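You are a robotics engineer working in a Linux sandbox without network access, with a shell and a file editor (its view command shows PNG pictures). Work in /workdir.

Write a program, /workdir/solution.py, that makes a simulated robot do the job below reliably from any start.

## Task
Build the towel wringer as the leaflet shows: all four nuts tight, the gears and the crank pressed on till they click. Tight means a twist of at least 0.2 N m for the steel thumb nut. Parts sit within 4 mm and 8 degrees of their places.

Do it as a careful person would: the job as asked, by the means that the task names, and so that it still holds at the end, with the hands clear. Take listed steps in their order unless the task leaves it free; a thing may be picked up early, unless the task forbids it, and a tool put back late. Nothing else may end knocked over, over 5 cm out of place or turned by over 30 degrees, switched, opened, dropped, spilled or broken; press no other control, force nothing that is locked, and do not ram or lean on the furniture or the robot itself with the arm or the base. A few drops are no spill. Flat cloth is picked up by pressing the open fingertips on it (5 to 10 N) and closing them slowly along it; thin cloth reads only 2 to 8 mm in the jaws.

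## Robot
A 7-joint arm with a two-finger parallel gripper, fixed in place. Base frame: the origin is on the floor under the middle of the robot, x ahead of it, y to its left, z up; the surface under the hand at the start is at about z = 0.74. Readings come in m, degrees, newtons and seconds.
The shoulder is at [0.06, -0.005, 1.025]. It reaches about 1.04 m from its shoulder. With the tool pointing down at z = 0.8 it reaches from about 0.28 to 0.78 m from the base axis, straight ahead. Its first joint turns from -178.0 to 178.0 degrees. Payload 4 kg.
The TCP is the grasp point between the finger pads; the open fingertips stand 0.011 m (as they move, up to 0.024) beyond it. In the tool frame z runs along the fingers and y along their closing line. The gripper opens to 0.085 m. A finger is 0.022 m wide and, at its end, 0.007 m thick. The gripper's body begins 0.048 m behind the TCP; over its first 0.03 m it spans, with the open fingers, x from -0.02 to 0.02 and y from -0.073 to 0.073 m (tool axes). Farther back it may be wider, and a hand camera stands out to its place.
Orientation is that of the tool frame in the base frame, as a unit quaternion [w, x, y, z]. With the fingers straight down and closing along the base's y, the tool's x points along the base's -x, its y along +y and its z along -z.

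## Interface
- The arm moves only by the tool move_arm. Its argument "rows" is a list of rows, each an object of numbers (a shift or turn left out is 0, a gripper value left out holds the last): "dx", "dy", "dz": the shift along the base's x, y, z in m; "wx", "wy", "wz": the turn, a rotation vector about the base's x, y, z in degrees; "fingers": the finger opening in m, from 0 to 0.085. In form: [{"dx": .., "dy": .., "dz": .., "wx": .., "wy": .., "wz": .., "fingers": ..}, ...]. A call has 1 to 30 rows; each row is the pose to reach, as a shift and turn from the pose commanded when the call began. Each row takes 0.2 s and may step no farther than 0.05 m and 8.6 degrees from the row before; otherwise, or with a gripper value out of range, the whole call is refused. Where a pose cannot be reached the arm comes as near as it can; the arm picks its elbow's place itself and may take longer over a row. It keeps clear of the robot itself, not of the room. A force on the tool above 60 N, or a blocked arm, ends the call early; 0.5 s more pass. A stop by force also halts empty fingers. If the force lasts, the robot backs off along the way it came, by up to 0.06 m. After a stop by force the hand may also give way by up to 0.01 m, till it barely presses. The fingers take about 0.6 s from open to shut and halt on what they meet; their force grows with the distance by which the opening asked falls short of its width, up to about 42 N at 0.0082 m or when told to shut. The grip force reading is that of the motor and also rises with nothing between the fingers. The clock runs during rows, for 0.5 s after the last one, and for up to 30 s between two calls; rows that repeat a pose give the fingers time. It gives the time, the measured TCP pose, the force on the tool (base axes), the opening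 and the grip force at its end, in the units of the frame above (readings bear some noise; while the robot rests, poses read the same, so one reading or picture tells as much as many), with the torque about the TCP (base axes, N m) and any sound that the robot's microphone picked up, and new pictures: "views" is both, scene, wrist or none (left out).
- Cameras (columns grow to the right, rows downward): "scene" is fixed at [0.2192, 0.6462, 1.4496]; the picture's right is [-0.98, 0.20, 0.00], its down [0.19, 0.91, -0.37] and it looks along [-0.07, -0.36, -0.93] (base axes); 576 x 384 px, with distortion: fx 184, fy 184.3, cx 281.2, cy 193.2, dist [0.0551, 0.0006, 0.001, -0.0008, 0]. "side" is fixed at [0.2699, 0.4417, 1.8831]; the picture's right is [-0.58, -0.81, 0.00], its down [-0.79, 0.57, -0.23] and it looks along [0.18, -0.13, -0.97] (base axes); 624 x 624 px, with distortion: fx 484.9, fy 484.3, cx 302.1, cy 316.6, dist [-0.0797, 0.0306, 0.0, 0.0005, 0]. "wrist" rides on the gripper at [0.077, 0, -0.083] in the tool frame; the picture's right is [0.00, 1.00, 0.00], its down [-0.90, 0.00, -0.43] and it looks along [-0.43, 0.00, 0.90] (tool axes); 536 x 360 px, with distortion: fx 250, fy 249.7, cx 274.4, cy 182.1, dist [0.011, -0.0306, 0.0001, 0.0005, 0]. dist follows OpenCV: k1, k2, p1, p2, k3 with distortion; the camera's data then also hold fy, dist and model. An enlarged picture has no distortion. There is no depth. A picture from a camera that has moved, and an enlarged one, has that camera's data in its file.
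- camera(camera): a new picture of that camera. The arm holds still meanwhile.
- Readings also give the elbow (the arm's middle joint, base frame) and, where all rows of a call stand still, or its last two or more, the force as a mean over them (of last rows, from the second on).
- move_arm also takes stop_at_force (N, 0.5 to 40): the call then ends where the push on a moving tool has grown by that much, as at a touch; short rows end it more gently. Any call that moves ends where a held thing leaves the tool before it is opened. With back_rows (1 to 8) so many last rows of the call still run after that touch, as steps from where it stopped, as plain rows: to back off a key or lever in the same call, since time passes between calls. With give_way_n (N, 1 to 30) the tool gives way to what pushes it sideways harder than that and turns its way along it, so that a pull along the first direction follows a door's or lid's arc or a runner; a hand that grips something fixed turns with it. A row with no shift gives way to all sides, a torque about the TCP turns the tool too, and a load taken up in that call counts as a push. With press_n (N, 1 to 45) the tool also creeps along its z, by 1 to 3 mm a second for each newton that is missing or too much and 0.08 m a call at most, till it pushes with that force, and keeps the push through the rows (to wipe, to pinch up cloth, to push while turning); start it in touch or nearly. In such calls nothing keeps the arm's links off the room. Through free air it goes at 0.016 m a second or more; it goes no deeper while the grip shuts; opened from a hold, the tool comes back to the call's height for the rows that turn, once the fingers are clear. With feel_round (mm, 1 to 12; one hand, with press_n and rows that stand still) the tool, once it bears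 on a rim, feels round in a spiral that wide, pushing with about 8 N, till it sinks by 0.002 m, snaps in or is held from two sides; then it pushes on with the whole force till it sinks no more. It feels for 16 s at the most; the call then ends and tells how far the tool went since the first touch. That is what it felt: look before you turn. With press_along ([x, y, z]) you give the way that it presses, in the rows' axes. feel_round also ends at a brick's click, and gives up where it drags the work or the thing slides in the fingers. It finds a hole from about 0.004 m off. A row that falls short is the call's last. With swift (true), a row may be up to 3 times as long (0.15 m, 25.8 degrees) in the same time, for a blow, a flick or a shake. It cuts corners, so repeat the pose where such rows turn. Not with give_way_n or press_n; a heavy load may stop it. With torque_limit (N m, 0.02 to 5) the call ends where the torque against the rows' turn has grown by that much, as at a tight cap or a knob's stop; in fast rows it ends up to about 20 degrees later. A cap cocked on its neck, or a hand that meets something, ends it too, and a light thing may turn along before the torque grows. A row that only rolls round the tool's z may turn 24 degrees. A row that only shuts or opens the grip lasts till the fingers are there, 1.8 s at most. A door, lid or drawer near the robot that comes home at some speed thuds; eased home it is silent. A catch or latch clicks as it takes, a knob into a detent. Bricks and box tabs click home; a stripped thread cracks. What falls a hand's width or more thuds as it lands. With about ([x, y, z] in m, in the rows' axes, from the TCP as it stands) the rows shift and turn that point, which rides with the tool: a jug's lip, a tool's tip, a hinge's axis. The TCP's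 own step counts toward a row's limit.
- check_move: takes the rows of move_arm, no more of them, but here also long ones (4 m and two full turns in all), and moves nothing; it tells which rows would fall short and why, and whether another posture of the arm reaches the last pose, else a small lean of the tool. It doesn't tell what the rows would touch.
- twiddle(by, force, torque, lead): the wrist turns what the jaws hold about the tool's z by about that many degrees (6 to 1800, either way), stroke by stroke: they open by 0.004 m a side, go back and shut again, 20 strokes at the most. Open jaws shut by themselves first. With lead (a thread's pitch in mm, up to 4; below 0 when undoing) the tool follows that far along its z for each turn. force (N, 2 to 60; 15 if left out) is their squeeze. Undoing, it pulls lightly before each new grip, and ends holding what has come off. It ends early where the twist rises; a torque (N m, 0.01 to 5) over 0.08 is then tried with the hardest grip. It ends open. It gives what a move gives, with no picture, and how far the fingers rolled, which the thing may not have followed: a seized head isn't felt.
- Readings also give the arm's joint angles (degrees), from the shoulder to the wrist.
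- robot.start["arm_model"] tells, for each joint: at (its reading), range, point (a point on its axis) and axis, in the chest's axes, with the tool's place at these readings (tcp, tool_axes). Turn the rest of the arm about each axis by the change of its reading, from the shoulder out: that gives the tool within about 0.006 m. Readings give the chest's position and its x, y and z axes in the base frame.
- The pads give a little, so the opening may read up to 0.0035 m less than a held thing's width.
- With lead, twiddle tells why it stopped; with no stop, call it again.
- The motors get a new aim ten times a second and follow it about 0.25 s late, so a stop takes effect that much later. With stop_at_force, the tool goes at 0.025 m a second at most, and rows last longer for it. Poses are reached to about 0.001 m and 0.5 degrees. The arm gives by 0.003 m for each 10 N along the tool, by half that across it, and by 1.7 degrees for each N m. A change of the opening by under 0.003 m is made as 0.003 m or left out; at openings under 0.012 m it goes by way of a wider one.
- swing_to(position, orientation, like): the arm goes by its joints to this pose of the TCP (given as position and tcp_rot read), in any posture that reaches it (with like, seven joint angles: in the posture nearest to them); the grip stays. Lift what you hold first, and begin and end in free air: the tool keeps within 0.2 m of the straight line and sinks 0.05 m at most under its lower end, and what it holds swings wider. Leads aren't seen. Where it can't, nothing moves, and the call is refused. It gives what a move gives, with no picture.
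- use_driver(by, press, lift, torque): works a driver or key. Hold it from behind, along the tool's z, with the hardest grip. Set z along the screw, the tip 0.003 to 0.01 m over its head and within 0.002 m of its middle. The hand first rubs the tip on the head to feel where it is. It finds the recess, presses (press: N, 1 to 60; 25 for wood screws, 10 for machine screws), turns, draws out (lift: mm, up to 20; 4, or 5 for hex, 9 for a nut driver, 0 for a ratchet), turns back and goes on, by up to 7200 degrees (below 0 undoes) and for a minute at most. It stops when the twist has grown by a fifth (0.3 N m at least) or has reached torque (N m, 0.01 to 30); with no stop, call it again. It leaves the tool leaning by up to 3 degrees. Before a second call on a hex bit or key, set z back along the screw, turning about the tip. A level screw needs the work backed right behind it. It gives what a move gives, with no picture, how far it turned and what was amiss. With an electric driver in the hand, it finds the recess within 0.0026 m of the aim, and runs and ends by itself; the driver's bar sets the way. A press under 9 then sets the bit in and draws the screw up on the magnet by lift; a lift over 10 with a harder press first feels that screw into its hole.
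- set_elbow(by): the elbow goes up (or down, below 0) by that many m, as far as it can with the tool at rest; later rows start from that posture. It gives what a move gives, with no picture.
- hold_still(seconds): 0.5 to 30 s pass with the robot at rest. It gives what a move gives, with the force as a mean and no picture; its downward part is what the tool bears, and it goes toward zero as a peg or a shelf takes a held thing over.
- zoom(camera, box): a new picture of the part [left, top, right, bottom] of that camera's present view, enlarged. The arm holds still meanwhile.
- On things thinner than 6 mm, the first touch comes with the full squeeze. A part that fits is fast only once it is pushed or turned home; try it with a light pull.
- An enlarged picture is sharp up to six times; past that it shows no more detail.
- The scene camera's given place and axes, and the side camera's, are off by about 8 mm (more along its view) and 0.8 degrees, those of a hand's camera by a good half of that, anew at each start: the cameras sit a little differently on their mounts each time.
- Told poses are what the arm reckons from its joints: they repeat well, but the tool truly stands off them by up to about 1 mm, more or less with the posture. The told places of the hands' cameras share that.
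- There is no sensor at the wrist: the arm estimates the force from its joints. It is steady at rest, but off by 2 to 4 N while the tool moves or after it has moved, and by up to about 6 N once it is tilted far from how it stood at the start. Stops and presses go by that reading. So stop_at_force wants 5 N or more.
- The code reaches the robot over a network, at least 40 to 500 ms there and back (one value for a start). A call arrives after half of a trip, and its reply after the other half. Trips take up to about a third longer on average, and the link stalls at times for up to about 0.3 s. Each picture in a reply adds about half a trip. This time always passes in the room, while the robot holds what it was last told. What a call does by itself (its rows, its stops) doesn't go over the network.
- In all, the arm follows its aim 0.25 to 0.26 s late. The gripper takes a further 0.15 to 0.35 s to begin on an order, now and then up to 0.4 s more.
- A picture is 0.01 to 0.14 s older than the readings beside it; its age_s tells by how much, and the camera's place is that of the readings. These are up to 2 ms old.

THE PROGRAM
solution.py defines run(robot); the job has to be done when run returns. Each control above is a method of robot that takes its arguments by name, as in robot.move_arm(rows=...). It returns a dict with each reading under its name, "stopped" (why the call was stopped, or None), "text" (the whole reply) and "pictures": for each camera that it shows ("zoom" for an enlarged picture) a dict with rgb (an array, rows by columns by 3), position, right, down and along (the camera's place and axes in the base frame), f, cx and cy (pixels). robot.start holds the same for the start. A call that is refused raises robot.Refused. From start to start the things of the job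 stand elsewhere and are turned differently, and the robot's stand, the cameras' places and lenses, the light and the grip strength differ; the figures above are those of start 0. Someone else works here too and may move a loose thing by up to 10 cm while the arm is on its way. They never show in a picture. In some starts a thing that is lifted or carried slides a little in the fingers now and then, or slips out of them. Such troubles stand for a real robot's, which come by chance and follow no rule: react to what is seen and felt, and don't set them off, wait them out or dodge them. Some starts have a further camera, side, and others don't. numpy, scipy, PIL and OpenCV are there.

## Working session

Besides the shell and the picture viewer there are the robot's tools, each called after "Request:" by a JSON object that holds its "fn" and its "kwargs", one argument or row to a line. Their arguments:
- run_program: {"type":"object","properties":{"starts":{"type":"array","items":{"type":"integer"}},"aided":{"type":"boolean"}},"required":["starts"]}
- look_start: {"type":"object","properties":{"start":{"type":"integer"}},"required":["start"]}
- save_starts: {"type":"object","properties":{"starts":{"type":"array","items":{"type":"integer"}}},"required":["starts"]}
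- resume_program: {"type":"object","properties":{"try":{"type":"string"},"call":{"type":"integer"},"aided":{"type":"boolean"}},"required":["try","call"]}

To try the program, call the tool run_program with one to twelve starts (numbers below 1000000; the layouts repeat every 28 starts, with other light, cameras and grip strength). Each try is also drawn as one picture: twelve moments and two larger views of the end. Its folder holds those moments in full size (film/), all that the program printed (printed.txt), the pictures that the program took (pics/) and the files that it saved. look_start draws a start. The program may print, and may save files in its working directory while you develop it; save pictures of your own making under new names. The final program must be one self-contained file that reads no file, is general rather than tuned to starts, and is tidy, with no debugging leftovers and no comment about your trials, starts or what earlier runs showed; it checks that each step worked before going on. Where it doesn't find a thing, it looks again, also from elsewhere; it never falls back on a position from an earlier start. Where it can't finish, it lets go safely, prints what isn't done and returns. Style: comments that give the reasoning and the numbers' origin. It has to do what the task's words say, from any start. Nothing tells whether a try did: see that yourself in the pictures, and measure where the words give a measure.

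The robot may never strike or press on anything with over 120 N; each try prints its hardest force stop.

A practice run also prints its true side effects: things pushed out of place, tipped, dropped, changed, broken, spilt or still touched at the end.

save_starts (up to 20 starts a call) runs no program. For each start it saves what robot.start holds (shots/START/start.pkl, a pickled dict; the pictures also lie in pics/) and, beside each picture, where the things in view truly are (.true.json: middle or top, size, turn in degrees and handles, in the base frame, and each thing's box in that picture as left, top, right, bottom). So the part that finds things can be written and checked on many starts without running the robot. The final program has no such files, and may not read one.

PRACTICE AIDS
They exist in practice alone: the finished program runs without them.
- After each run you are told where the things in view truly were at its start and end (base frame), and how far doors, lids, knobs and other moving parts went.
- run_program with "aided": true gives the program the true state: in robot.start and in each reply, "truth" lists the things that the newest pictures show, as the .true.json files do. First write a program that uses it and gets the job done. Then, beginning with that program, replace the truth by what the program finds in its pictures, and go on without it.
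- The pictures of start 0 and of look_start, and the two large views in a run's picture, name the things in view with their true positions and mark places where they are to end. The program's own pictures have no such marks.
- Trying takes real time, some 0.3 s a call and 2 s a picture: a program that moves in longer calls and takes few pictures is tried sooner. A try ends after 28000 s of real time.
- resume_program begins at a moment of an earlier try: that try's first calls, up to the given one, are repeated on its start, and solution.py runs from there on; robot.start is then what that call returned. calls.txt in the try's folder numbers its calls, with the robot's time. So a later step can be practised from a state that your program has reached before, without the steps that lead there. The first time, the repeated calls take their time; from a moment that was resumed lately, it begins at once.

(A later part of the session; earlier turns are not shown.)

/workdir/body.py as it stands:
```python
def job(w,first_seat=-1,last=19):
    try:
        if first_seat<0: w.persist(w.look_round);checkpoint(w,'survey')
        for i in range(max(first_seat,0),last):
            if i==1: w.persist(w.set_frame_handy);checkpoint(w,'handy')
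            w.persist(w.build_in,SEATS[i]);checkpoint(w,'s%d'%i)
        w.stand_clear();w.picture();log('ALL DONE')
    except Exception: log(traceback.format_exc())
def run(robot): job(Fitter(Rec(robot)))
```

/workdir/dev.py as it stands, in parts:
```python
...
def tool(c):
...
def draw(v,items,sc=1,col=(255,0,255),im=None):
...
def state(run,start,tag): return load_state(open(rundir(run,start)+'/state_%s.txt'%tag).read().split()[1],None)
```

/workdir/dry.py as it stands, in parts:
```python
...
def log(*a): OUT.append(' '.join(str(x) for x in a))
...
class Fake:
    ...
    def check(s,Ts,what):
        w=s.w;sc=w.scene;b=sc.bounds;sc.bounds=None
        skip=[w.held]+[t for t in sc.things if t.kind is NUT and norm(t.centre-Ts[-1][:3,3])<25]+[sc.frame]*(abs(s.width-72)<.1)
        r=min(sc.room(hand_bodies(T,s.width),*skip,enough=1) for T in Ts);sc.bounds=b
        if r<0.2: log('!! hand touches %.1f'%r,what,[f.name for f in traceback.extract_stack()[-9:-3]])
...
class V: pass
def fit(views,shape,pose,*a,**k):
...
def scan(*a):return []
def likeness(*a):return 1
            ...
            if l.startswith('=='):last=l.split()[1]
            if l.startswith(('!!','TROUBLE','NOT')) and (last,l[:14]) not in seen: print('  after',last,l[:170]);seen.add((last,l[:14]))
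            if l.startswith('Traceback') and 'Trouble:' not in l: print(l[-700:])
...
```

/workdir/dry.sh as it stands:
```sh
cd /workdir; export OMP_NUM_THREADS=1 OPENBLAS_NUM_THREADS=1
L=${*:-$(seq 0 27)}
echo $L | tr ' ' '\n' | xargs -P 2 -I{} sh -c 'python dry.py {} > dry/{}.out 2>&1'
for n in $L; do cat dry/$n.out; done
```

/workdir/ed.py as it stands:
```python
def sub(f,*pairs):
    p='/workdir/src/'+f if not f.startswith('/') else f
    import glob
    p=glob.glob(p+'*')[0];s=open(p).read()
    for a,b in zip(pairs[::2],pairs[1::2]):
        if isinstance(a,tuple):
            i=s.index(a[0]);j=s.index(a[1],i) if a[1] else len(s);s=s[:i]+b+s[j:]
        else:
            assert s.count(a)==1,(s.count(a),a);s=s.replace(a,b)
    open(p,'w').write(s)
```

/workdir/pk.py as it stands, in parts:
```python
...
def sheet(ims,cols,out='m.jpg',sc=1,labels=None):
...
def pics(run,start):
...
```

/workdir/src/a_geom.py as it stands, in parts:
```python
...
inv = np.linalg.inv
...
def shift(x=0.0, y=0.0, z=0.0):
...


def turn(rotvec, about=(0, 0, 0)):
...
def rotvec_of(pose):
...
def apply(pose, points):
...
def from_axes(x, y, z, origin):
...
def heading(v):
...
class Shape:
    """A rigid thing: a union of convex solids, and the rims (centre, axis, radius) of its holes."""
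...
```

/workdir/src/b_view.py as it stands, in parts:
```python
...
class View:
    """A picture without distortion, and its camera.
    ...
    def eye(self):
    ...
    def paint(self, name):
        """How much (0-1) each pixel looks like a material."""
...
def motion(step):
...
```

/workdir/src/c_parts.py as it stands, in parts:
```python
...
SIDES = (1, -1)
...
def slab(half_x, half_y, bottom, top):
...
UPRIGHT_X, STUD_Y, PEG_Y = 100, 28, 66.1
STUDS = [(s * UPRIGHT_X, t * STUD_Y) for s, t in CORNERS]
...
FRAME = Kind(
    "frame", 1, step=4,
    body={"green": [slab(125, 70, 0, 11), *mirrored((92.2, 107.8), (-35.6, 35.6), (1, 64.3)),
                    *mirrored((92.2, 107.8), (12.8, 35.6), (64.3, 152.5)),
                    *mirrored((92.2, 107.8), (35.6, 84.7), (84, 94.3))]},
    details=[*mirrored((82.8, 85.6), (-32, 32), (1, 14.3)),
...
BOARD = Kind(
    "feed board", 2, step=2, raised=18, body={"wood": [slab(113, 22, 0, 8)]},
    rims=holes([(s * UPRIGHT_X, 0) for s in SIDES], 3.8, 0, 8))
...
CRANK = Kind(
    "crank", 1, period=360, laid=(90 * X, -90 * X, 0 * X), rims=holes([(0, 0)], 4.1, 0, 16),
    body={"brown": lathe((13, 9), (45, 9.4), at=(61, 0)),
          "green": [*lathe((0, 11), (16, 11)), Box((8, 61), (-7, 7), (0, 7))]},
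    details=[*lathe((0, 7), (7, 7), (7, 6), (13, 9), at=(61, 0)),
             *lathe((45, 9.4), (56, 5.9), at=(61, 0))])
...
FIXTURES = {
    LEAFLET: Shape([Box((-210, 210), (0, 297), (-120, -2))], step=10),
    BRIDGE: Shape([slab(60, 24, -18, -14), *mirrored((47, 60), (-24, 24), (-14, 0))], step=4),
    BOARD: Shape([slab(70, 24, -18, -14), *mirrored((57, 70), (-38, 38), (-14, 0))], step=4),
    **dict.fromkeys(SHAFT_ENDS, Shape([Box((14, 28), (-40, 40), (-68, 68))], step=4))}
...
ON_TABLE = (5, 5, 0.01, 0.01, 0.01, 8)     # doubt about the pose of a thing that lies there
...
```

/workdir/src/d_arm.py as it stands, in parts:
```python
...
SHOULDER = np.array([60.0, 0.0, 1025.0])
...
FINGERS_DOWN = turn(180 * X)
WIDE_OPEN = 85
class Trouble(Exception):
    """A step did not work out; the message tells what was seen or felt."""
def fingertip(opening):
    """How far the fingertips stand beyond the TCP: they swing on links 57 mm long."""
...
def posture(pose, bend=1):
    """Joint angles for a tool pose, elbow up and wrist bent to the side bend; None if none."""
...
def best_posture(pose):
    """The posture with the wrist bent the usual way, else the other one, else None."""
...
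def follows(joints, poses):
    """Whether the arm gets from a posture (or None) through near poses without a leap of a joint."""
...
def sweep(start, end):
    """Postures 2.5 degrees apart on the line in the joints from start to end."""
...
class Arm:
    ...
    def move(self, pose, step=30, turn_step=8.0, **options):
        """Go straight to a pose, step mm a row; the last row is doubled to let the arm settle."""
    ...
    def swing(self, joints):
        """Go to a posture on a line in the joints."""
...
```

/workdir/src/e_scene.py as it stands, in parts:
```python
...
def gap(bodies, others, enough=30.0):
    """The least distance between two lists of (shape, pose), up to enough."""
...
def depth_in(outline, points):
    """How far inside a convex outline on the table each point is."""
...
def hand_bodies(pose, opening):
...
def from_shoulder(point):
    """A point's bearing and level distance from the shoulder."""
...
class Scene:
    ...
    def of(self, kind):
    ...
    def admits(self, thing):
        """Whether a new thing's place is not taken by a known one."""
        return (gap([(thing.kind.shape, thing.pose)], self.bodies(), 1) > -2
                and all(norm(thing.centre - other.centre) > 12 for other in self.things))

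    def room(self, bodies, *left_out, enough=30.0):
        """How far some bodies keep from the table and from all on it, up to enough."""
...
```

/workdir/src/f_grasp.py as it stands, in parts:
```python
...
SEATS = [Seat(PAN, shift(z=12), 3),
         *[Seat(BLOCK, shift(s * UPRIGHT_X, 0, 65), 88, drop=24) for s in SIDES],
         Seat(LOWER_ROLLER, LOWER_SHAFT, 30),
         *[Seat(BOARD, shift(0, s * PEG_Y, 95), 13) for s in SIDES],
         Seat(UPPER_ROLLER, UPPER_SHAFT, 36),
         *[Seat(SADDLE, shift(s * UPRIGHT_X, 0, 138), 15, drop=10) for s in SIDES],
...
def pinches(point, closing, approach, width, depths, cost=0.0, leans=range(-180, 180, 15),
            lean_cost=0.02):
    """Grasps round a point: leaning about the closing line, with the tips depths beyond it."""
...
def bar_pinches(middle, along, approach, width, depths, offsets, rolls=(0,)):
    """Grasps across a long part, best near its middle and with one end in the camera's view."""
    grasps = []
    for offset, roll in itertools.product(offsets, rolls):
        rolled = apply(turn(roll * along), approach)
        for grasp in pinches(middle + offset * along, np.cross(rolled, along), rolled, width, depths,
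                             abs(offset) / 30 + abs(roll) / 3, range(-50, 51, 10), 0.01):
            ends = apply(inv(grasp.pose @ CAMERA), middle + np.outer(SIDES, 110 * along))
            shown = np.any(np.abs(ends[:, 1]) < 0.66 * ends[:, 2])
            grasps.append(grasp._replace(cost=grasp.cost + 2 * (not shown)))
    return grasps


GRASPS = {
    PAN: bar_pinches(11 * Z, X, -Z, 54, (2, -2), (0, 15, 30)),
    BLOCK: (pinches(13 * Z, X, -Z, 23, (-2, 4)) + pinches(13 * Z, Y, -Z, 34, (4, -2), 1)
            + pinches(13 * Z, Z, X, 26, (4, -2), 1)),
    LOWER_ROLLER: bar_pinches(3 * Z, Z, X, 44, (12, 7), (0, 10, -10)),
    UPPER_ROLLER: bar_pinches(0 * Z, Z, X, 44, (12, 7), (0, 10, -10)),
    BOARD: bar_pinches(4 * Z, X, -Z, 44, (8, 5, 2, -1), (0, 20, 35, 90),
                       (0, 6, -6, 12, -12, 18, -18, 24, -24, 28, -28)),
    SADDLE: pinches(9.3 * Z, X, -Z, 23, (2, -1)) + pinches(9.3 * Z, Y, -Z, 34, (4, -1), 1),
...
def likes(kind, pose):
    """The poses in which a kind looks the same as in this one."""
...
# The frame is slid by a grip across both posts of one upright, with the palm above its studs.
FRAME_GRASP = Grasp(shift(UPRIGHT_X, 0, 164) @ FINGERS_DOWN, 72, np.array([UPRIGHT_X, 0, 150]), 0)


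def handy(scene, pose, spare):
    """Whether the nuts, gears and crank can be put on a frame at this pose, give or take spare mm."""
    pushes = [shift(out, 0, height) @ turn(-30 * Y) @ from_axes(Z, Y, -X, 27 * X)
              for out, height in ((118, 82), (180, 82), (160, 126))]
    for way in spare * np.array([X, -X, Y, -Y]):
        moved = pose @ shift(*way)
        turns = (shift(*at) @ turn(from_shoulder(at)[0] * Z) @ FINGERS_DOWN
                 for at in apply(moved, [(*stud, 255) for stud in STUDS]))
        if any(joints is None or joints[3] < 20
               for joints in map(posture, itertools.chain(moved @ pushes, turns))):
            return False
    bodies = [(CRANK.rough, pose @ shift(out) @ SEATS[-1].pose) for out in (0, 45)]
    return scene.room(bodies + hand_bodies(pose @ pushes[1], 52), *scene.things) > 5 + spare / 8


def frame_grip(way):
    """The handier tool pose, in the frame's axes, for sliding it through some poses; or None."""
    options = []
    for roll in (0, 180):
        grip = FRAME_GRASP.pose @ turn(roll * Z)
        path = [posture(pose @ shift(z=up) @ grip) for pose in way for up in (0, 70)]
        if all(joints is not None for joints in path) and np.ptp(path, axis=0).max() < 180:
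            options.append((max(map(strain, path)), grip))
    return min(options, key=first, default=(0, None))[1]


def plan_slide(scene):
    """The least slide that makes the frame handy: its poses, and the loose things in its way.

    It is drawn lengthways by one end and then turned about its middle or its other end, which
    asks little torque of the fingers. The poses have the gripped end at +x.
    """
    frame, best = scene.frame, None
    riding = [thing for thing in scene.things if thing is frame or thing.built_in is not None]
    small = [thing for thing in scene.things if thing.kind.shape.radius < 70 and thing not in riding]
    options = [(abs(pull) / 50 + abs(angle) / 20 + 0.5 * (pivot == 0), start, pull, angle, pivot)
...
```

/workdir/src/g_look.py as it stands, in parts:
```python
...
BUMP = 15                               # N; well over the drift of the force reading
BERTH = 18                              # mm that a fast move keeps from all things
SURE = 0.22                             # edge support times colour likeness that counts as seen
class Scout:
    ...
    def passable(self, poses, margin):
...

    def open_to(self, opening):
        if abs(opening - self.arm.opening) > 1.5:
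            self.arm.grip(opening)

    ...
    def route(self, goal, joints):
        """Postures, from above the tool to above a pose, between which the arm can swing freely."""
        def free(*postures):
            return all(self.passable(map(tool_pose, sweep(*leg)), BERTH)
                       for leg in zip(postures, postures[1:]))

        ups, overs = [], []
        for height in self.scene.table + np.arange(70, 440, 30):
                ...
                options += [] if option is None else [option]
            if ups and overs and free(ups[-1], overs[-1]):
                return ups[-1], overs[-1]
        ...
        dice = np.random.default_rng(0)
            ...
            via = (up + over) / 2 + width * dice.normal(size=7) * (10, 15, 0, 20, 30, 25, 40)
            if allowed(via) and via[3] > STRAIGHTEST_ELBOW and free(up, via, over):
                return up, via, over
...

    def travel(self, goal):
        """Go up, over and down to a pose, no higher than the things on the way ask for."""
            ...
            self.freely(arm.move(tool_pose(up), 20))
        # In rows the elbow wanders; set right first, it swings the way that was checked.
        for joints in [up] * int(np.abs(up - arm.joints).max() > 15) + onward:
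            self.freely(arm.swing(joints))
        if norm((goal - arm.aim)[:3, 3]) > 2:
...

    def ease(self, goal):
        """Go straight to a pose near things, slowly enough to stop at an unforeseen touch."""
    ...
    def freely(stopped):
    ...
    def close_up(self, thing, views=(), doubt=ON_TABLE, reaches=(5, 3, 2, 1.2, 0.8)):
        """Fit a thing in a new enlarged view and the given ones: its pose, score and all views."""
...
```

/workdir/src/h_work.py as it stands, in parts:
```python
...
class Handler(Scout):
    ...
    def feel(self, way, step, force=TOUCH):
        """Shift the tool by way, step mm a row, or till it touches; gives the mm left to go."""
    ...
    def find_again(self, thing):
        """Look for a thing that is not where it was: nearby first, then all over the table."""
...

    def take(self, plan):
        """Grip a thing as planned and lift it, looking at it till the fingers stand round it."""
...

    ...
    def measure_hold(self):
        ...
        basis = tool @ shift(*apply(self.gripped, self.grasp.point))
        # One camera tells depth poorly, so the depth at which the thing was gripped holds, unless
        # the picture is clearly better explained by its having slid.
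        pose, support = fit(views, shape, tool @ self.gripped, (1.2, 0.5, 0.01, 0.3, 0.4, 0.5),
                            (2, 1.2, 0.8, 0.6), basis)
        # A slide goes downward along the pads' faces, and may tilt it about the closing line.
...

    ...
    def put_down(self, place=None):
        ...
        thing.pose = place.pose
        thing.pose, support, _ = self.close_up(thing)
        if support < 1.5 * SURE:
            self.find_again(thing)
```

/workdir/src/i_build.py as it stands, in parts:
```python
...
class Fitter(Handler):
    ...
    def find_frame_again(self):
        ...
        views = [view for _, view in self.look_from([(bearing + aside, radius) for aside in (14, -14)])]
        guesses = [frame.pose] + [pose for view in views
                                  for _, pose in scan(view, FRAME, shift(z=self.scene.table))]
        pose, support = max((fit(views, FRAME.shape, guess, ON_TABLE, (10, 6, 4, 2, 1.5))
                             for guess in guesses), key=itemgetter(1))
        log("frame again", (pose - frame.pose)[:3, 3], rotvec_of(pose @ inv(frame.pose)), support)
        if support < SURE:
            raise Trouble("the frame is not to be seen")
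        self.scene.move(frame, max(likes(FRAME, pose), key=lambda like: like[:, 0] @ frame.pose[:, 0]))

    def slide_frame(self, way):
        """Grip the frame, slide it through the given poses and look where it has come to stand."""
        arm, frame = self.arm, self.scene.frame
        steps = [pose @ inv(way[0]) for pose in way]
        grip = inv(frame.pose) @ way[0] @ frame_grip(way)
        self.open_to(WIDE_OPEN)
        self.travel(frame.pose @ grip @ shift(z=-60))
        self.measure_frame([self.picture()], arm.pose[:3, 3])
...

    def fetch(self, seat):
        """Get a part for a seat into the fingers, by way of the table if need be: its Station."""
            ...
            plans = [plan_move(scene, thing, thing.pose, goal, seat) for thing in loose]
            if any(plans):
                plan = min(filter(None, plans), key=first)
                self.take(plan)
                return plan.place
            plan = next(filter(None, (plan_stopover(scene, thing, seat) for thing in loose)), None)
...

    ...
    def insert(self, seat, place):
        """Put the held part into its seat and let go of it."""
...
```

```bash
cd /workdir && python - <<'E'
from ed import sub
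sub('f_',('def handy(','def frame_grip'),'''def handy(scene, pose, spare):
    """Whether the nuts, gears and crank can be put on a frame at this pose, give or take spare mm."""
    def reached(tools):
        postures = (posture(shift(*way) @ tool) for tool in tools
                    for way in spare * np.array([X, -X, Y, -Y]))
        return all(joints is not None and joints[3] > 20 for joints in postures)

    def pushes(places, slants):
        for dip, spin in slants:
            tools = [pose @ shift(out, 0, height) @ turn(spin * X) @ turn(-dip * Y)
                     @ from_axes(Z, Y, -X, 22 * X) for out, height in places]
            if reached(tools) and scene.room(hand_bodies(tools[0], 52), *scene.things) > 10:
                return True
        return False

    crank = [(CRANK.rough, pose @ shift(out) @ SEATS[-1].pose) for out in (0, 45)]
    return (reached(shift(*at) @ turn(from_shoulder(at)[0] * Z) @ FINGERS_DOWN
                    for at in apply(pose, [(*stud, 255) for stud in STUDS]))
            and pushes(((180, 82), (118, 82), (160, 126)), ((30, 0), (30, 25), (30, -25)))
            and pushes(((182, 82), (135, 82)), ((30, 0), (45, 0), (60, 0)))
            and scene.room(crank, *scene.things) > 5 + spare / 8)


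''',('''    It is drawn lengthways by''',None),'''    Held by one end, it is drawn lengthways, turned, and drawn again. The poses have that end at +x.
    """
    frame, best = scene.frame, None
    riding = [thing for thing in scene.things if thing is frame or thing.built_in is not None]
    small = [thing for thing in scene.things if thing.kind.shape.radius < 70 and thing not in riding]
    options = [((abs(pull) + abs(more)) / 50 + abs(angle) / 20, start, pull, angle, more)
               for start in likes(FRAME, frame.pose) for pull in range(-80, 201, 20)
               for angle in range(-60, 61, 5) for more in range(-90, 91, 30)]
    for cost, start, pull, angle, more in sorted(options, key=first):
        if best and cost > best[0]:
            break
        end = start @ shift(pull) @ turn(angle * Z, PIVOT) @ shift(more)
        if (depth_in(scene.extent, apply(end, np.outer(SIDES, UPRIGHT_X * X))).min() < -20
                or not any(handy(scene, pose, 12) for pose in likes(FRAME, end))):
            continue
        way = [start @ shift(a * pull) @ turn(b * angle * Z, PIVOT) @ shift(c * more)
               for a, b, c in np.clip((np.arange(13)[:, None] - (0, 4, 10)) / (4, 6, 2), 0, 1)]
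        bodies = [(FRAME.rough, pose) for pose in way]
        if (frame_grip(way) is not None
                and gap(bodies, scene.bodies(*riding, *small) + scene.fixtures) > 10):
            blocking = [thing for thing in small if gap(bodies, [(thing.kind.shape, thing.pose)]) < 14]
            if not best or cost + 2 * len(blocking) < best[0]:
                best = cost + 2 * len(blocking), way, blocking
    if not best:
        raise Trouble("there is no room to bring the frame within reach")
    return best[1:]
''','''np.array([UPRIGHT_X, 0, 150]), 0)
''','''np.array([UPRIGHT_X, 0, 150]), 0)
# Drawn sideways there, a plate that bears on its corners turns about this point by itself. A turn
# about any other point takes a torque that wrings the posts out of the fingers.
PIVOT = -130 * X
''','''        for grasp in pinches(middle + offset * along, np.cross(rolled, along), rolled, width, depths,
''','''        deeper = np.add(depths, width / 2 * np.sin(np.radians(abs(roll))))      # for the upper finger
        for grasp in pinches(middle + offset * along, np.cross(rolled, along), rolled, width, deeper,
''','''(8, 5, 2, -1), (0, 20, 35, 90),
                       (0, 6, -6, 12, -12, 18, -18, 24, -24, 28, -28)),''','''(8, 5, 2), (0, 20, 35, 90), (0, 5, -5, 10, -10, 15, -15)),''')
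sub('e_','''        return (gap([(thing.kind.shape, thing.pose)], self.bodies(), 1) > -2
''','''        others = self.bodies() + self.fixtures * (thing.kind not in FIXTURES)
        return (gap([(thing.kind.shape, thing.pose)], others, 1) > -2
''')
sub('c_','''    BOARD: Shape([slab(70, 24, -18, -14), *mirrored''','''    BOARD: Shape([slab(70, 38, -18, -15), *mirrored''')
sub('g_',"        if abs(opening - self.arm.opening) > 1.5:","        if not self.held and abs(opening - self.arm.opening) > 1.5:",
'''        def free(*postures):
            return all(self.passable(map(tool_pose, sweep(*leg)), BERTH)
                       for leg in zip(postures, postures[1:]))

''','',"free(ups[-1], overs[-1])","self.sweeps_free(ups[-1], overs[-1])","and free(up, via, over)","and self.sweeps_free(up, via, over)",
'''    def open_to(''','''    def sweeps_free(self, *postures, margin=BERTH):
        return all(self.passable(map(tool_pose, sweep(*leg)), margin)
                   for leg in zip(postures, postures[1:]))

    def open_to(''',('''        # In rows the elbow wanders''','''            self.freely(arm.swing(joints))'''),
'''        if not self.sweeps_free(arm.joints, onward[0], margin=BERTH - 6):
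            onward.insert(0, up)        # the elbow has wandered, and is set right first
        for joints in onward:
''')
sub('i_',('''        guesses = [frame.pose] + ''','''        self.scene.move(frame, max(likes'''),'''        guesses = [frame.pose] + [pose for view in views
                                  for _, pose in scan(view, FRAME, shift(z=self.scene.table))]
        # Its many parallel edges can hold a fit a few mm beside the truth, so each fit is tried
        # again from round about.
        best = max((fit(views, FRAME.shape, guess, ON_TABLE, (6, 4, 2, 1.5)) for guess in guesses),
                   key=itemgetter(1))
        for step in 2 * [*np.eye(6)[[0, 1, 5]], *-np.eye(6)[[0, 1, 5]]]:
            if best[1] < 2.5 * SURE:
                guess = best[0] @ motion(step * (8, 8, 0, 0, 0, 4))
                best = max(best, fit(views, FRAME.shape, guess, ON_TABLE, (6, 4, 2, 1.5)),
                           key=itemgetter(1))
        pose, support = best
        log("frame again", (pose - frame.pose)[:3, 3], rotvec_of(pose @ inv(frame.pose)), support)
        if support < 1.6 * SURE:
            raise Trouble("the frame is not to be seen")
''','''            if any(plans):
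                plan = min(filter(None, plans), key=first)
                self.take(plan)
''','''            plan = min(filter(None, plans), key=first, default=None)
            # A board that the jaws reach only aslant is better drawn nearer, where there is room.
            if kind is BOARD and (not plan or abs(plan.grasp.pose[2, 1]) > 0.1) and self.draw_near(loose):
                continue
            if plan:
                self.take(plan)
''','''    def fetch(self''','''    def draw_near(self, boards):
        """Hook a board by its far edge and draw it to the near end of its rack; tells if it did."""
        arm, scene = self.arm, self.scene
        board = min(boards, key=lambda board: from_shoulder(board.centre)[1])
        board.pose = max(likes(BOARD, board.pose), key=lambda like: like[:3, 1] @ (board.centre - SHOULDER))
        pull = max([-apply(inv(board.pose), pose[:3, 3])[1]
                    for shape, pose in scene.fixtures if shape is FIXTURES[BOARD]], default=0)
        for lean, along in itertools.product(range(25, 56, 5), (0, 25, -25)) if pull > 15 else ():
            # The fingertips' lower edges go 6 mm below its top, their sides 5 mm beyond its edge.
            hook = (shift(along, 27 + 6 * np.tan(np.radians(lean)), 2) @ turn(lean * X)
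                    @ from_axes(Y, X, -Z, 0 * Z) @ shift(11, 0, -fingertip(WIDE_OPEN)))
            way = [shift(0, -back, up) @ hook for back, up in ((0, 40), (0, 0), (pull + 5, 0))]
            joints = best_posture(board.pose @ way[0])
            self.open_to(WIDE_OPEN)
            if follows(joints, board.pose @ way) and joints[3] > 20 and self.passable(board.pose @ way[:2], 1):
                log("draw", lean, along, pull)
                self.travel(board.pose @ way[0])
                board.pose = self.close_up(board)[0]
                self.ease(board.pose @ shift(z=-25) @ way[0])
                if self.feel(-15 * Z, 2) < 2.5:
                    self.feel(-(pull + 5) * board.pose[:3, 1], 4, BUMP)
                    board.pose = board.pose @ shift(y=5 + apply(inv(board.pose), arm.pose[:3, 3])[1] - hook[1, 3])
                self.ease(shift(*10 * board.pose[:3, 1] + 40 * Z) @ arm.aim)
                self.check_place(board)
                return True
        return False

    def fetch(self''')
sub('h_','''        thing.pose, support, _ = self.close_up(thing)
        if support < 1.5 * SURE:
            self.find_again(thing)
''','''        self.check_place(thing)
''','''    def take(self''','''    def check_place(self, thing):
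        thing.pose, support, _ = self.close_up(thing)
        if support < 1.5 * SURE:
            self.find_again(thing)

    def take(self''','''(1.2, 0.5, 0.01, 0.3, 0.4, 0.5),
                            (2, 1.2, 0.8, 0.6), basis)''','''(1.2, 0.5, 0.01, roll, 0.4, 0.5),
                            (2, 1.2, 0.8, 0.6), basis)''','''        # One camera tells depth poorly''','''        roll = 2 if thing.kind is BOARD else 0.3       # gripped aslant, a board may square itself up
        # One camera tells depth poorly''')
E
sed -i "s/('!!','TROUBLE','NOT')/('!!','TROUBLE','NOT','slide','draw')/" dry.py; sh dry.sh | grep -v "^#### .*True"; grep -h "take feed" dry/*.txt | sort -k4 -n | tail -8
cat > t.py <<'E'
from dev import *
import time
for n,calls,tag in((3,(145,147),'s0'),(6,(139,141),'s0')):
    w=state(29,n,tag);P=pics(29,n);V=[]
    for p in P:
        if p['call'] in calls: v=View(p,w.mount,w.white);v.hand=hand_bodies(tool(p),85)[:1];V.append((0,v))
    w.look_from=lambda a:V;t=time.time()
    for _,v in V: print([(round(float(s),2),p[:2,3].round(),round(heading(p[:,0]))) for s,p in scan(v,FRAME,shift(z=w.scene.table))])
    try:w.find_frame_again()
    except Trouble as e:print(e)
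    print(w.scene.frame.pose[:2,3],heading(w.scene.frame.pose[:,0]),time.time()-t)
E
python t.py
```

```text
  after s0 slide [-33.92   1.21   0.01] [ 0.01 -0.   15.  ] []
  after s4 draw 30 0 75.90909043432589
  after s4 !! hand touches -3.9 rows ['build_in', 'fetch', 'draw_near', 'feel', 'move', 'follow']
  after s0 slide [-14.7  -17.24   0.01] [ 0. -0. 10.] []
#### start 3 calls 541 pics 151 cpu 43 stopovers 2 vias 0 False
  after s0 slide [-71.18  88.14   0.04] [ -0.   0. -10.] []
  after s4 draw 45 25 75.76132236476565
  after s4 !! hand touches -3.9 rows ['build_in', 'fetch', 'draw_near', 'feel', 'move', 'follow']
  after s17 TROUBLE the hand can't get a fitting grip on it
  after s0 slide [-101.17  -16.89    0.01] [ -0.     0.01 -10.  ] ['thumb nut']
#### start 5 calls 408 pics 120 cpu 22 stopovers 0 vias 0 False
  after s0 slide [-21.34  -7.62   0.  ] [ 0.  0. 10.] []
  after s14 !! survey
  after s14 TROUBLE it is nowhere to be seen
#### start 6 calls 558 pics 155 cpu 50 stopovers 2 vias 0 False
  after s0 slide [-29.79 -90.17  -0.  ] [ 0. -0. 40.] ['thumb nut']
  after s4 draw 30 0 76.27674539869508
  after s4 !! hand touches -3.9 rows ['build_in', 'fetch', 'draw_near', 'feel', 'move', 'follow']
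  after s17 TROUBLE the hand can't get a fitting grip on it
  after s0 slide [-22.08   4.61  -0.  ] [-0.  0.  5.] []
  after s4 draw 35 0 76.06707721785767
  after s4 !! hand touches -3.9 rows ['build_in', 'fetch', 'draw_near', 'feel', 'move', 'follow']
  after s0 slide [-50.     0.52  -0.  ] [ 0. -0.  0.] []
  after s4 draw 45 25 76.11326120524257
  after s4 !! hand touches -3.9 rows ['build_in', 'fetch', 'draw_near', 'feel', 'move', 'follow']
#### start 11 calls 529 pics 149 cpu 43 stopovers 2 vias 0 False
  after s0 slide [-29.99   0.67   0.01] [-0. -0.  0.] []
  after s17 TROUBLE the hand can't get a fitting grip on it
#### start 12 calls 591 pics 163 cpu 65 stopovers 2 vias 0 False
  after s0 slide [  37.84 -102.8    -0.03] [ 0.01 -0.01 30.  ] ['pressure saddle', 'thumb nut', 'thumb nut']
  after s4 draw 45 25 75.7758170705531
  after s4 !! hand touches -3.9 rows ['build_in', 'fetch', 'draw_near', 'feel', 'move', 'follow']
  after s17 TROUBLE the hand can't get a fitting grip on it
  after s0 slide [  16.4  -114.85    0.02] [-0.  0. 25.] []
#### start 14 calls 490 pics 138 cpu 32 stopovers 0 vias 0 False
  after s17 TROUBLE the hand can't get a fitting grip on it
  after s0 slide [-67.59  18.2    0.  ] [ 0. -0. -0.] []
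#### start 18 calls 540 pics 149 cpu 55 stopovers 2 vias 0 False
  after s0 slide [-18.83 -48.97   0.02] [ -0.    -0.01 -20.  ] []
  after s17 TROUBLE the hand can't get a fitting grip on it
  after s0 slide [-14.52 -17.4    0.01] [ 0.  0. 10.] []
  after s4 draw 40 25 75.8460838932831
  after s4 !! hand touches -3.8 rows ['build_in', 'fetch', 'draw_near', 'feel', 'move', 'follow']
#### start 24 calls 506 pics 141 cpu 37 stopovers 0 vias 0 False
  after s0 slide [-60.41  11.79  -0.01] [ 0. -0. -5.] []
  after s17 TROUBLE the hand can't get a fitting grip on it
  after s4 draw 35 0 75.9083064925793
  after s4 !! hand touches -3.9 rows ['build_in', 'fetch', 'draw_near', 'feel', 'move', 'follow']
take feed board 5.5 [707.59 496.54 762.03] [ 7.79 -0.81 13.24] [-0.64  0.07 -0.76] 14.0 0
take feed board 5.7 [931.84 -81.51 762.1 ] [ 7.79 -0.81 13.24] [-0.64  0.07 -0.76] 14.0 0
take feed board 5.8 [152.66 816.78 760.75] [-6.06  0.91 14.45] [ 0.5  -0.08 -0.86] 14.0 0
take feed board 6.1 [152.7  816.75 760.75] [ 6.06 -0.91 14.45] [-0.5   0.08 -0.86] 14.0 0
take feed board 6.6 [638.86 510.84 761.95] [ 2.29 -2.26 16.81] [-0.17  0.17 -0.97] 14.0 0
take feed board 6.7 [638.83 510.88 761.96] [-2.29  2.26 16.81] [ 0.17 -0.17 -0.97] 14.0 0
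take feed board 11.2 [889.05 -37.37 762.41] [37.49 -3.65 17.64] [-0.17  0.25 -0.95] 14.0 0
take feed board 11.3 [889.01 -37.47 762.41] [37.49 -3.65 17.64] [-0.17  0.25 -0.95] 14.0 0
[(0.3, array([ 588., -157.]), 136), (0.22, array([ 602., -169.]), 134), (0.22, array([ 643., -123.]), 126), (0.21, array([ 645., -104.]), 123)]
[(0.22, array([ 648., -121.]), 126), (0.16, array([ 581., -175.]), 118), (0.14, array([ 679., -124.]), 100), (0.12, array([ 645., -141.]), 144)]
frame again [-12.54 117.94   0.  ] [ -0.03  -0.   -26.54] 0.2531804064775238
the frame is not to be seen
[ 662.76 -237.79] 148.69610708933652 4.655174016952515
[(0.21, array([329., 517.]), 34), (0.17, array([346., 530.]), 29), (0.17, array([318., 538.]), 47), (0.15, array([378., 485.]), 76)]
[(0.15, array([366., 592.]), 128), (0.15, array([395., 493.]), 78), (0.14, array([357., 607.]), 146), (0.13, array([411., 638.]), 104)]
frame again [-47.93 -23.61   0.  ] [-0.  -0.  -9.1] 0.20415135308475363
the frame is not to be seen
[375.73 548.19] 43.620343513381535 4.668894529342651
```

```bash
cd /workdir && cat > t.py <<'E'
from dev import *
ims=[]
for n,calls,tr in((3,(145,147),(609,-148,122)),(6,(139,141),(300,522,-103))):
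    w=state(29,n,'s0');P=pics(29,n)
    T=shift(*tr[:2],740)@turn(tr[2]*Z)
    for p in P:
        if p['call'] in calls:
            v=View(p,w.mount,w.white);v.hand=hand_bodies(tool(p),85)[:1]
            ims+=[draw(v,[(FRAME.rough,T)]),np.repeat((v.paint('green')*255).astype('u1')[...,None],3,2)]
            print(fit([v],FRAME.shape,T,ON_TABLE,(4,2))[1],likeness([v],FRAME,T))
sheet(ims,4,sc=.85)
E
python t.py
```

```text
0.6519790791262862 0.71885884
0.594282997072757 0.613559
0.0901184857524804 0.4491921
0.18482960894710246 0.23509954
```

View /workdir/m.jpg

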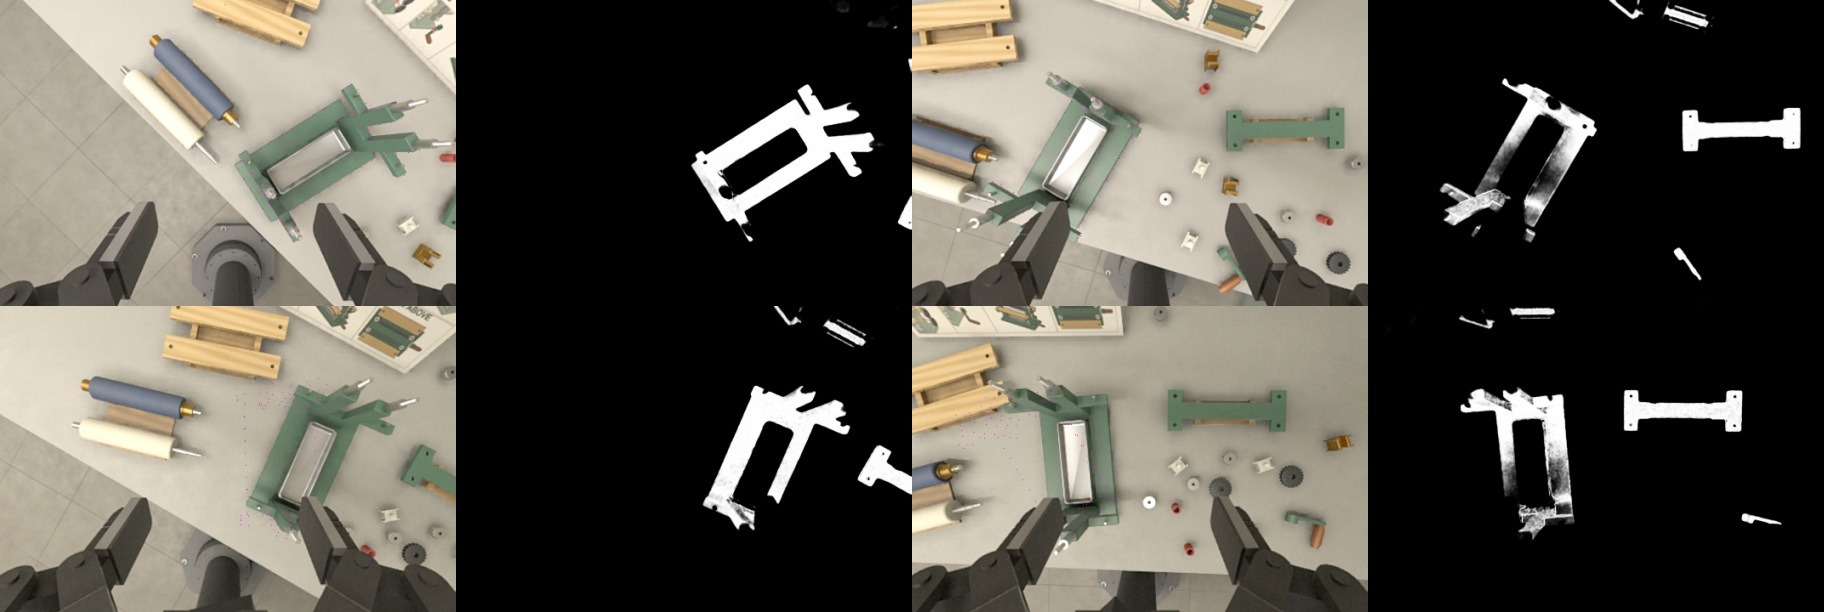

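```bash
cd /workdir && python - <<'E'
from ed import sub
sub('c_','''    edgy = cv2''','''    if kind is FRAME:       # its middle may be covered by what is built in
        like = cv2.dilate(like, np.ones((int(90 * scale),) * 2))
    edgy = cv2''')
E
cat > t.py <<'E'
from dev import *
import time
for n,calls,tag in((3,(145,147),'s0'),(6,(139,141),'s0')):
    w=state(29,n,tag);P=pics(29,n);V=[]
    for p in P:
        if p['call'] in calls: v=View(p,w.mount,w.white);v.hand=hand_bodies(tool(p),85)[:1];V.append((0,v))
    w.look_from=lambda a:V;t=time.time()
    for _,v in V: print([(round(float(s),2),p[:2,3].round(),round(heading(p[:,0]))) for s,p in scan(v,FRAME,shift(z=w.scene.table))])
    try:w.find_frame_again()
    except Trouble as e:print(e)
    print(w.scene.frame.pose[:2,3],heading(w.scene.frame.pose[:,0]),time.time()-t)
exec(open('dry.py').read())
w=at(14,'s17');sc=w.scene;t=sc.of(CRANK)[0];goal=sc.frame.pose@SEATS[18].pose
for g in GRASPS[CRANK]:
    T=goal@g.pose
    if g.width==22 and T[2,2]<-.2 and g.pose[2,2]<-.3:
        H=hand_bodies(T,30);j=best_posture(T);j2=best_posture(shift(*46*goal[:3,2])@T)
        print(g.pose[:3,2],'cam up' if T[2,0]>0 else 'cam dn','%.1f'%g.cost,'fing %.1f wrist %.1f'%tuple(gap([h],sc.bodies(t)) for h in H),'self %.1f'%gap(H,[(CRANK.shape,goal)]),'table',np.array([apply(g.pose,h[0].corners)[:,2].min() for h in H]),j if j is None else j.round(),j2 is not None)
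E
python t.py
```

```text
[(0.49, array([ 607., -142.]), 123), (0.33, array([ 632., -148.]), 111), (0.3, array([ 588., -157.]), 136), (0.28, array([ 634., -130.]), 105)]
[(0.34, array([ 608., -147.]), 121), (0.25, array([ 649., -121.]), 123), (0.23, array([ 627., -123.]), 123), (0.22, array([ 621., -143.]), 128)]
frame again [-53.72  92.09   0.  ] [ -0.03   0.   -26.52] 0.6255556644610363
[ 609.04 -145.69] 122.17427897557157 4.093498945236206
[(0.38, array([344., 494.]), 52), (0.28, array([336., 506.]), 44), (0.23, array([464., 658.]), 52), (0.21, array([350., 482.]), 63)]
[(0.3, array([344., 496.]), 52), (0.23, array([350., 483.]), 63), (0.21, array([364., 496.]), 76), (0.19, array([386., 484.]), 78)]
frame again [-33.76 -50.01   0.  ] [ 0.   -0.    8.09] 0.5704867582311761
[341.97 498.18] 51.71299815820643 3.8294544219970703
[ 0.87  0.   -0.5 ] cam up 1.2 fing 0.7 wrist 7.6 self 4.0 table [ -3.78 -29.05] [  47.   27.    0.  133.   93.   21. -135.] True
[ 0.87  0.   -0.5 ] cam up 1.7 fing 2.3 wrist 10.7 self 4.0 table [ -1.78 -27.05] [  47.   26.    0.  133.   91.   21. -133.] True
[ 0.87  0.   -0.5 ] cam up 2.2 fing 3.3 wrist 13.4 self 4.0 table [ -0.28 -25.55] [  47.   25.    0.  133.   90.   21. -132.] True
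[ 0.71  0.   -0.71] cam up 0.9 fing 1.3 wrist 26.0 self 4.0 table [-2.96  7.36] None False
[ 0.71  0.   -0.71] cam up 1.4 fing 3.4 wrist 30.0 self 4.0 table [-0.14 10.19] None False
[ 0.71  0.   -0.71] cam up 1.9 fing 4.7 wrist 30.0 self 4.0 table [ 1.99 12.31] None False
[ 0.5   0.   -0.87] cam up 0.6 fing 2.4 wrist 30.0 self 4.0 table [-1.4  43.82] None False
[ 0.5   0.   -0.87] cam up 1.1 fing 5.1 wrist 30.0 self 4.0 table [ 2.06 47.28] None False
[ 0.5   0.   -0.87] cam up 1.6 fing 5.4 wrist 30.0 self 4.0 table [ 4.66 49.88] None False
[ 0.26  0.   -0.97] cam up 0.3 fing 4.4 wrist 30.0 self 4.0 table [ 0.8  77.84] None False
[ 0.26  0.   -0.97] cam up 0.8 fing 5.5 wrist 30.0 self 4.0 table [ 4.66 81.7 ] None False
[ 0.26  0.   -0.97] cam up 1.3 fing 5.1 wrist 30.0 self 4.0 table [ 7.56 84.6 ] None False
[ 0.26  0.   -0.97] cam dn 0.3 fing 4.4 wrist 30.0 self 4.0 table [  0.8  103.28] None False
[ 0.26  0.   -0.97] cam dn 0.8 fing 5.5 wrist 30.0 self 4.0 table [  4.66 107.15] None False
[ 0.26  0.   -0.97] cam dn 1.3 fing 5.1 wrist 30.0 self 4.0 table [  7.56 110.05] None False
[ 0.5   0.   -0.87] cam dn 0.6 fing 2.4 wrist 30.0 self 4.0 table [-1.4  82.98] None False
[ 0.5   0.   -0.87] cam dn 1.1 fing 5.1 wrist 30.0 self 4.0 table [ 2.06 86.44] None False
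[ 0.5   0.   -0.87] cam dn 1.6 fing 5.4 wrist 30.0 self 4.0 table [ 4.66 89.04] None False
[ 0.71  0.   -0.71] cam dn 0.9 fing 1.3 wrist 30.0 self 4.0 table [-2.96 53.32] None False
[ 0.71  0.   -0.71] cam dn 1.4 fing 3.4 wrist 30.0 self 4.0 table [-0.14 56.15] None False
[ 0.71  0.   -0.71] cam dn 1.9 fing 4.7 wrist 30.0 self 4.0 table [ 1.99 58.27] None False
[ 0.87  0.   -0.5 ] cam dn 1.2 fing 0.7 wrist 26.3 self 4.0 table [-3.78 20.28] [ 47.  27.   0. 133.  93.  21.  45.] True
[ 0.87  0.   -0.5 ] cam dn 1.7 fing 2.3 wrist 29.3 self 4.0 table [-1.78 22.28] [ 47.  26.   0. 133.  91.  21.  47.] True
[ 0.87  0.   -0.5 ] cam dn 2.2 fing 3.3 wrist 30.0 self 4.0 table [-0.28 23.78] [ 47.  25.   0. 133.  90.  21.  48.] True
```

```bash
cd /workdir && python - <<'E'
from ed import sub
sub('f_','''            lean_cost=0.02):
    """Grasps round a point: leaning about the closing line, with the tips depths beyond it."""
''','''            lean_cost=0.02, lead=0):
    """Grasps round a point: leaning about the closing line, with the tips depths beyond it.

    On a low part, leaning pads go on by up to lead mm, so that their lowest corners bear on it.
    """
''','''                @ turn(lean * Y) @ shift(z=depth - fingertip(width)))''','''                @ shift(lead * np.sin(np.radians(2 * lean))) @ turn(lean * Y)
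                @ shift(z=depth - fingertip(width)))''',"44, (3, 0, -2, -4)),","44, (3, 0, -2.5, -6), lead=8),","22, (5, 1, -2)) + pinches(61 * X + 30 * Z, X, -Z, 18.5, (8, 4, 1), 1),","22, (3, 1, -2), lead=8)\n            + pinches(61 * X + 30 * Z, X, -Z, 18.5, (8, 4, 1), 1)),","CRANK: pinches(","CRANK: (pinches(",
"((30, 0), (45, 0), (60, 0))","((30, 0), (45, 0))")
E
sed -i "s/skip=\[w.held\]+/skip=[w.held]+sc.of(BOARD)*('draw_near' in [f.name for f in traceback.extract_stack()])+/; s/'slide','draw')/'slide')/" dry.py; sh dry.sh | cut -c1-150 | sed 's/calls.*cpu/cpu/'
```

```text
#### start 0 cpu 32 stopovers 1 vias 0 True
#### start 1 cpu 37 stopovers 1 vias 0 True
  after s0 slide [-33.92   1.21   0.01] [ 0.01 -0.   15.  ] []
#### start 2 cpu 45 stopovers 3 vias 0 True
  after s0 slide [-14.7  -17.24   0.01] [ 0. -0. 10.] []
#### start 3 cpu 44 stopovers 4 vias 0 True
  after s0 slide [-72.62  96.35   0.04] [ -0.     0.01 -20.  ] []
#### start 4 cpu 46 stopovers 3 vias 0 True
  after s0 slide [-101.17  -16.89    0.01] [ -0.     0.01 -10.  ] ['thumb nut']
#### start 5 cpu 24 stopovers 0 vias 0 False
  after s0 slide [-21.34  -7.62   0.  ] [ 0.  0. 10.] []
  after s14 !! survey
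  after s14 TROUBLE it is nowhere to be seen
#### start 6 cpu 55 stopovers 3 vias 0 True
  after s0 slide [ -28.52 -164.14   -0.  ] [ 0. -0. 50.] ['spring', 'thumb nut']
#### start 7 cpu 38 stopovers 1 vias 0 True
  after s0 slide [-22.08   4.61  -0.  ] [-0.  0.  5.] []
#### start 8 cpu 34 stopovers 1 vias 0 True
#### start 9 cpu 31 stopovers 1 vias 0 True
#### start 10 cpu 21 stopovers 0 vias 0 False
  after s0 slide [-57.79  23.18   0.01] [  0.   0. -10.] []
  after s5 TROUBLE there is no free way
#### start 11 cpu 44 stopovers 2 vias 0 True
  after s0 slide [ -8.82 -44.28   0.02] [ -0.01  -0.01 -20.  ] ['pressure saddle']
#### start 12 cpu 73 stopovers 3 vias 0 True
  after s0 slide [  90.99 -118.05   -0.05] [ 0.02 -0.01 50.  ] ['spring', 'pressure saddle', 'thumb nut']
#### start 13 cpu 45 stopovers 3 vias 0 True
  after s0 slide [  21.45 -108.12    0.02] [-0.    0.01 35.  ] ['thumb nut']
#### start 14 cpu 31 stopovers 1 vias 0 True
  after s0 slide [-18.38  22.29  -0.01] [  0.  -0. -10.] []
#### start 15 cpu 32 stopovers 0 vias 0 True
#### start 16 cpu 41 stopovers 3 vias 0 True
  after s0 slide [-67.59  18.2    0.  ] [ 0. -0. -0.] []
#### start 17 cpu 29 stopovers 1 vias 0 True
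#### start 18 cpu 43 stopovers 2 vias 0 True
  after s0 slide [-50.07  46.     0.  ] [ -0.    -0.01 -20.  ] []
#### start 19 cpu 41 stopovers 2 vias 0 True
#### start 20 cpu 34 stopovers 2 vias 0 True
  after s0 slide [-14.52 -17.4    0.01] [ 0.  0. 10.] []
#### start 21 cpu 31 stopovers 1 vias 0 True
#### start 22 cpu 35 stopovers 2 vias 0 True
#### start 23 cpu 41 stopovers 2 vias 0 True
#### start 24 cpu 33 stopovers 1 vias 0 True
  after s0 slide [-58.07  29.12  -0.01] [  0.  -0. -15.] []
#### start 25 cpu 29 stopovers 1 vias 0 True
#### start 26 cpu 33 stopovers 2 vias 0 True
#### start 27 cpu 29 stopovers 1 vias 0 True
```

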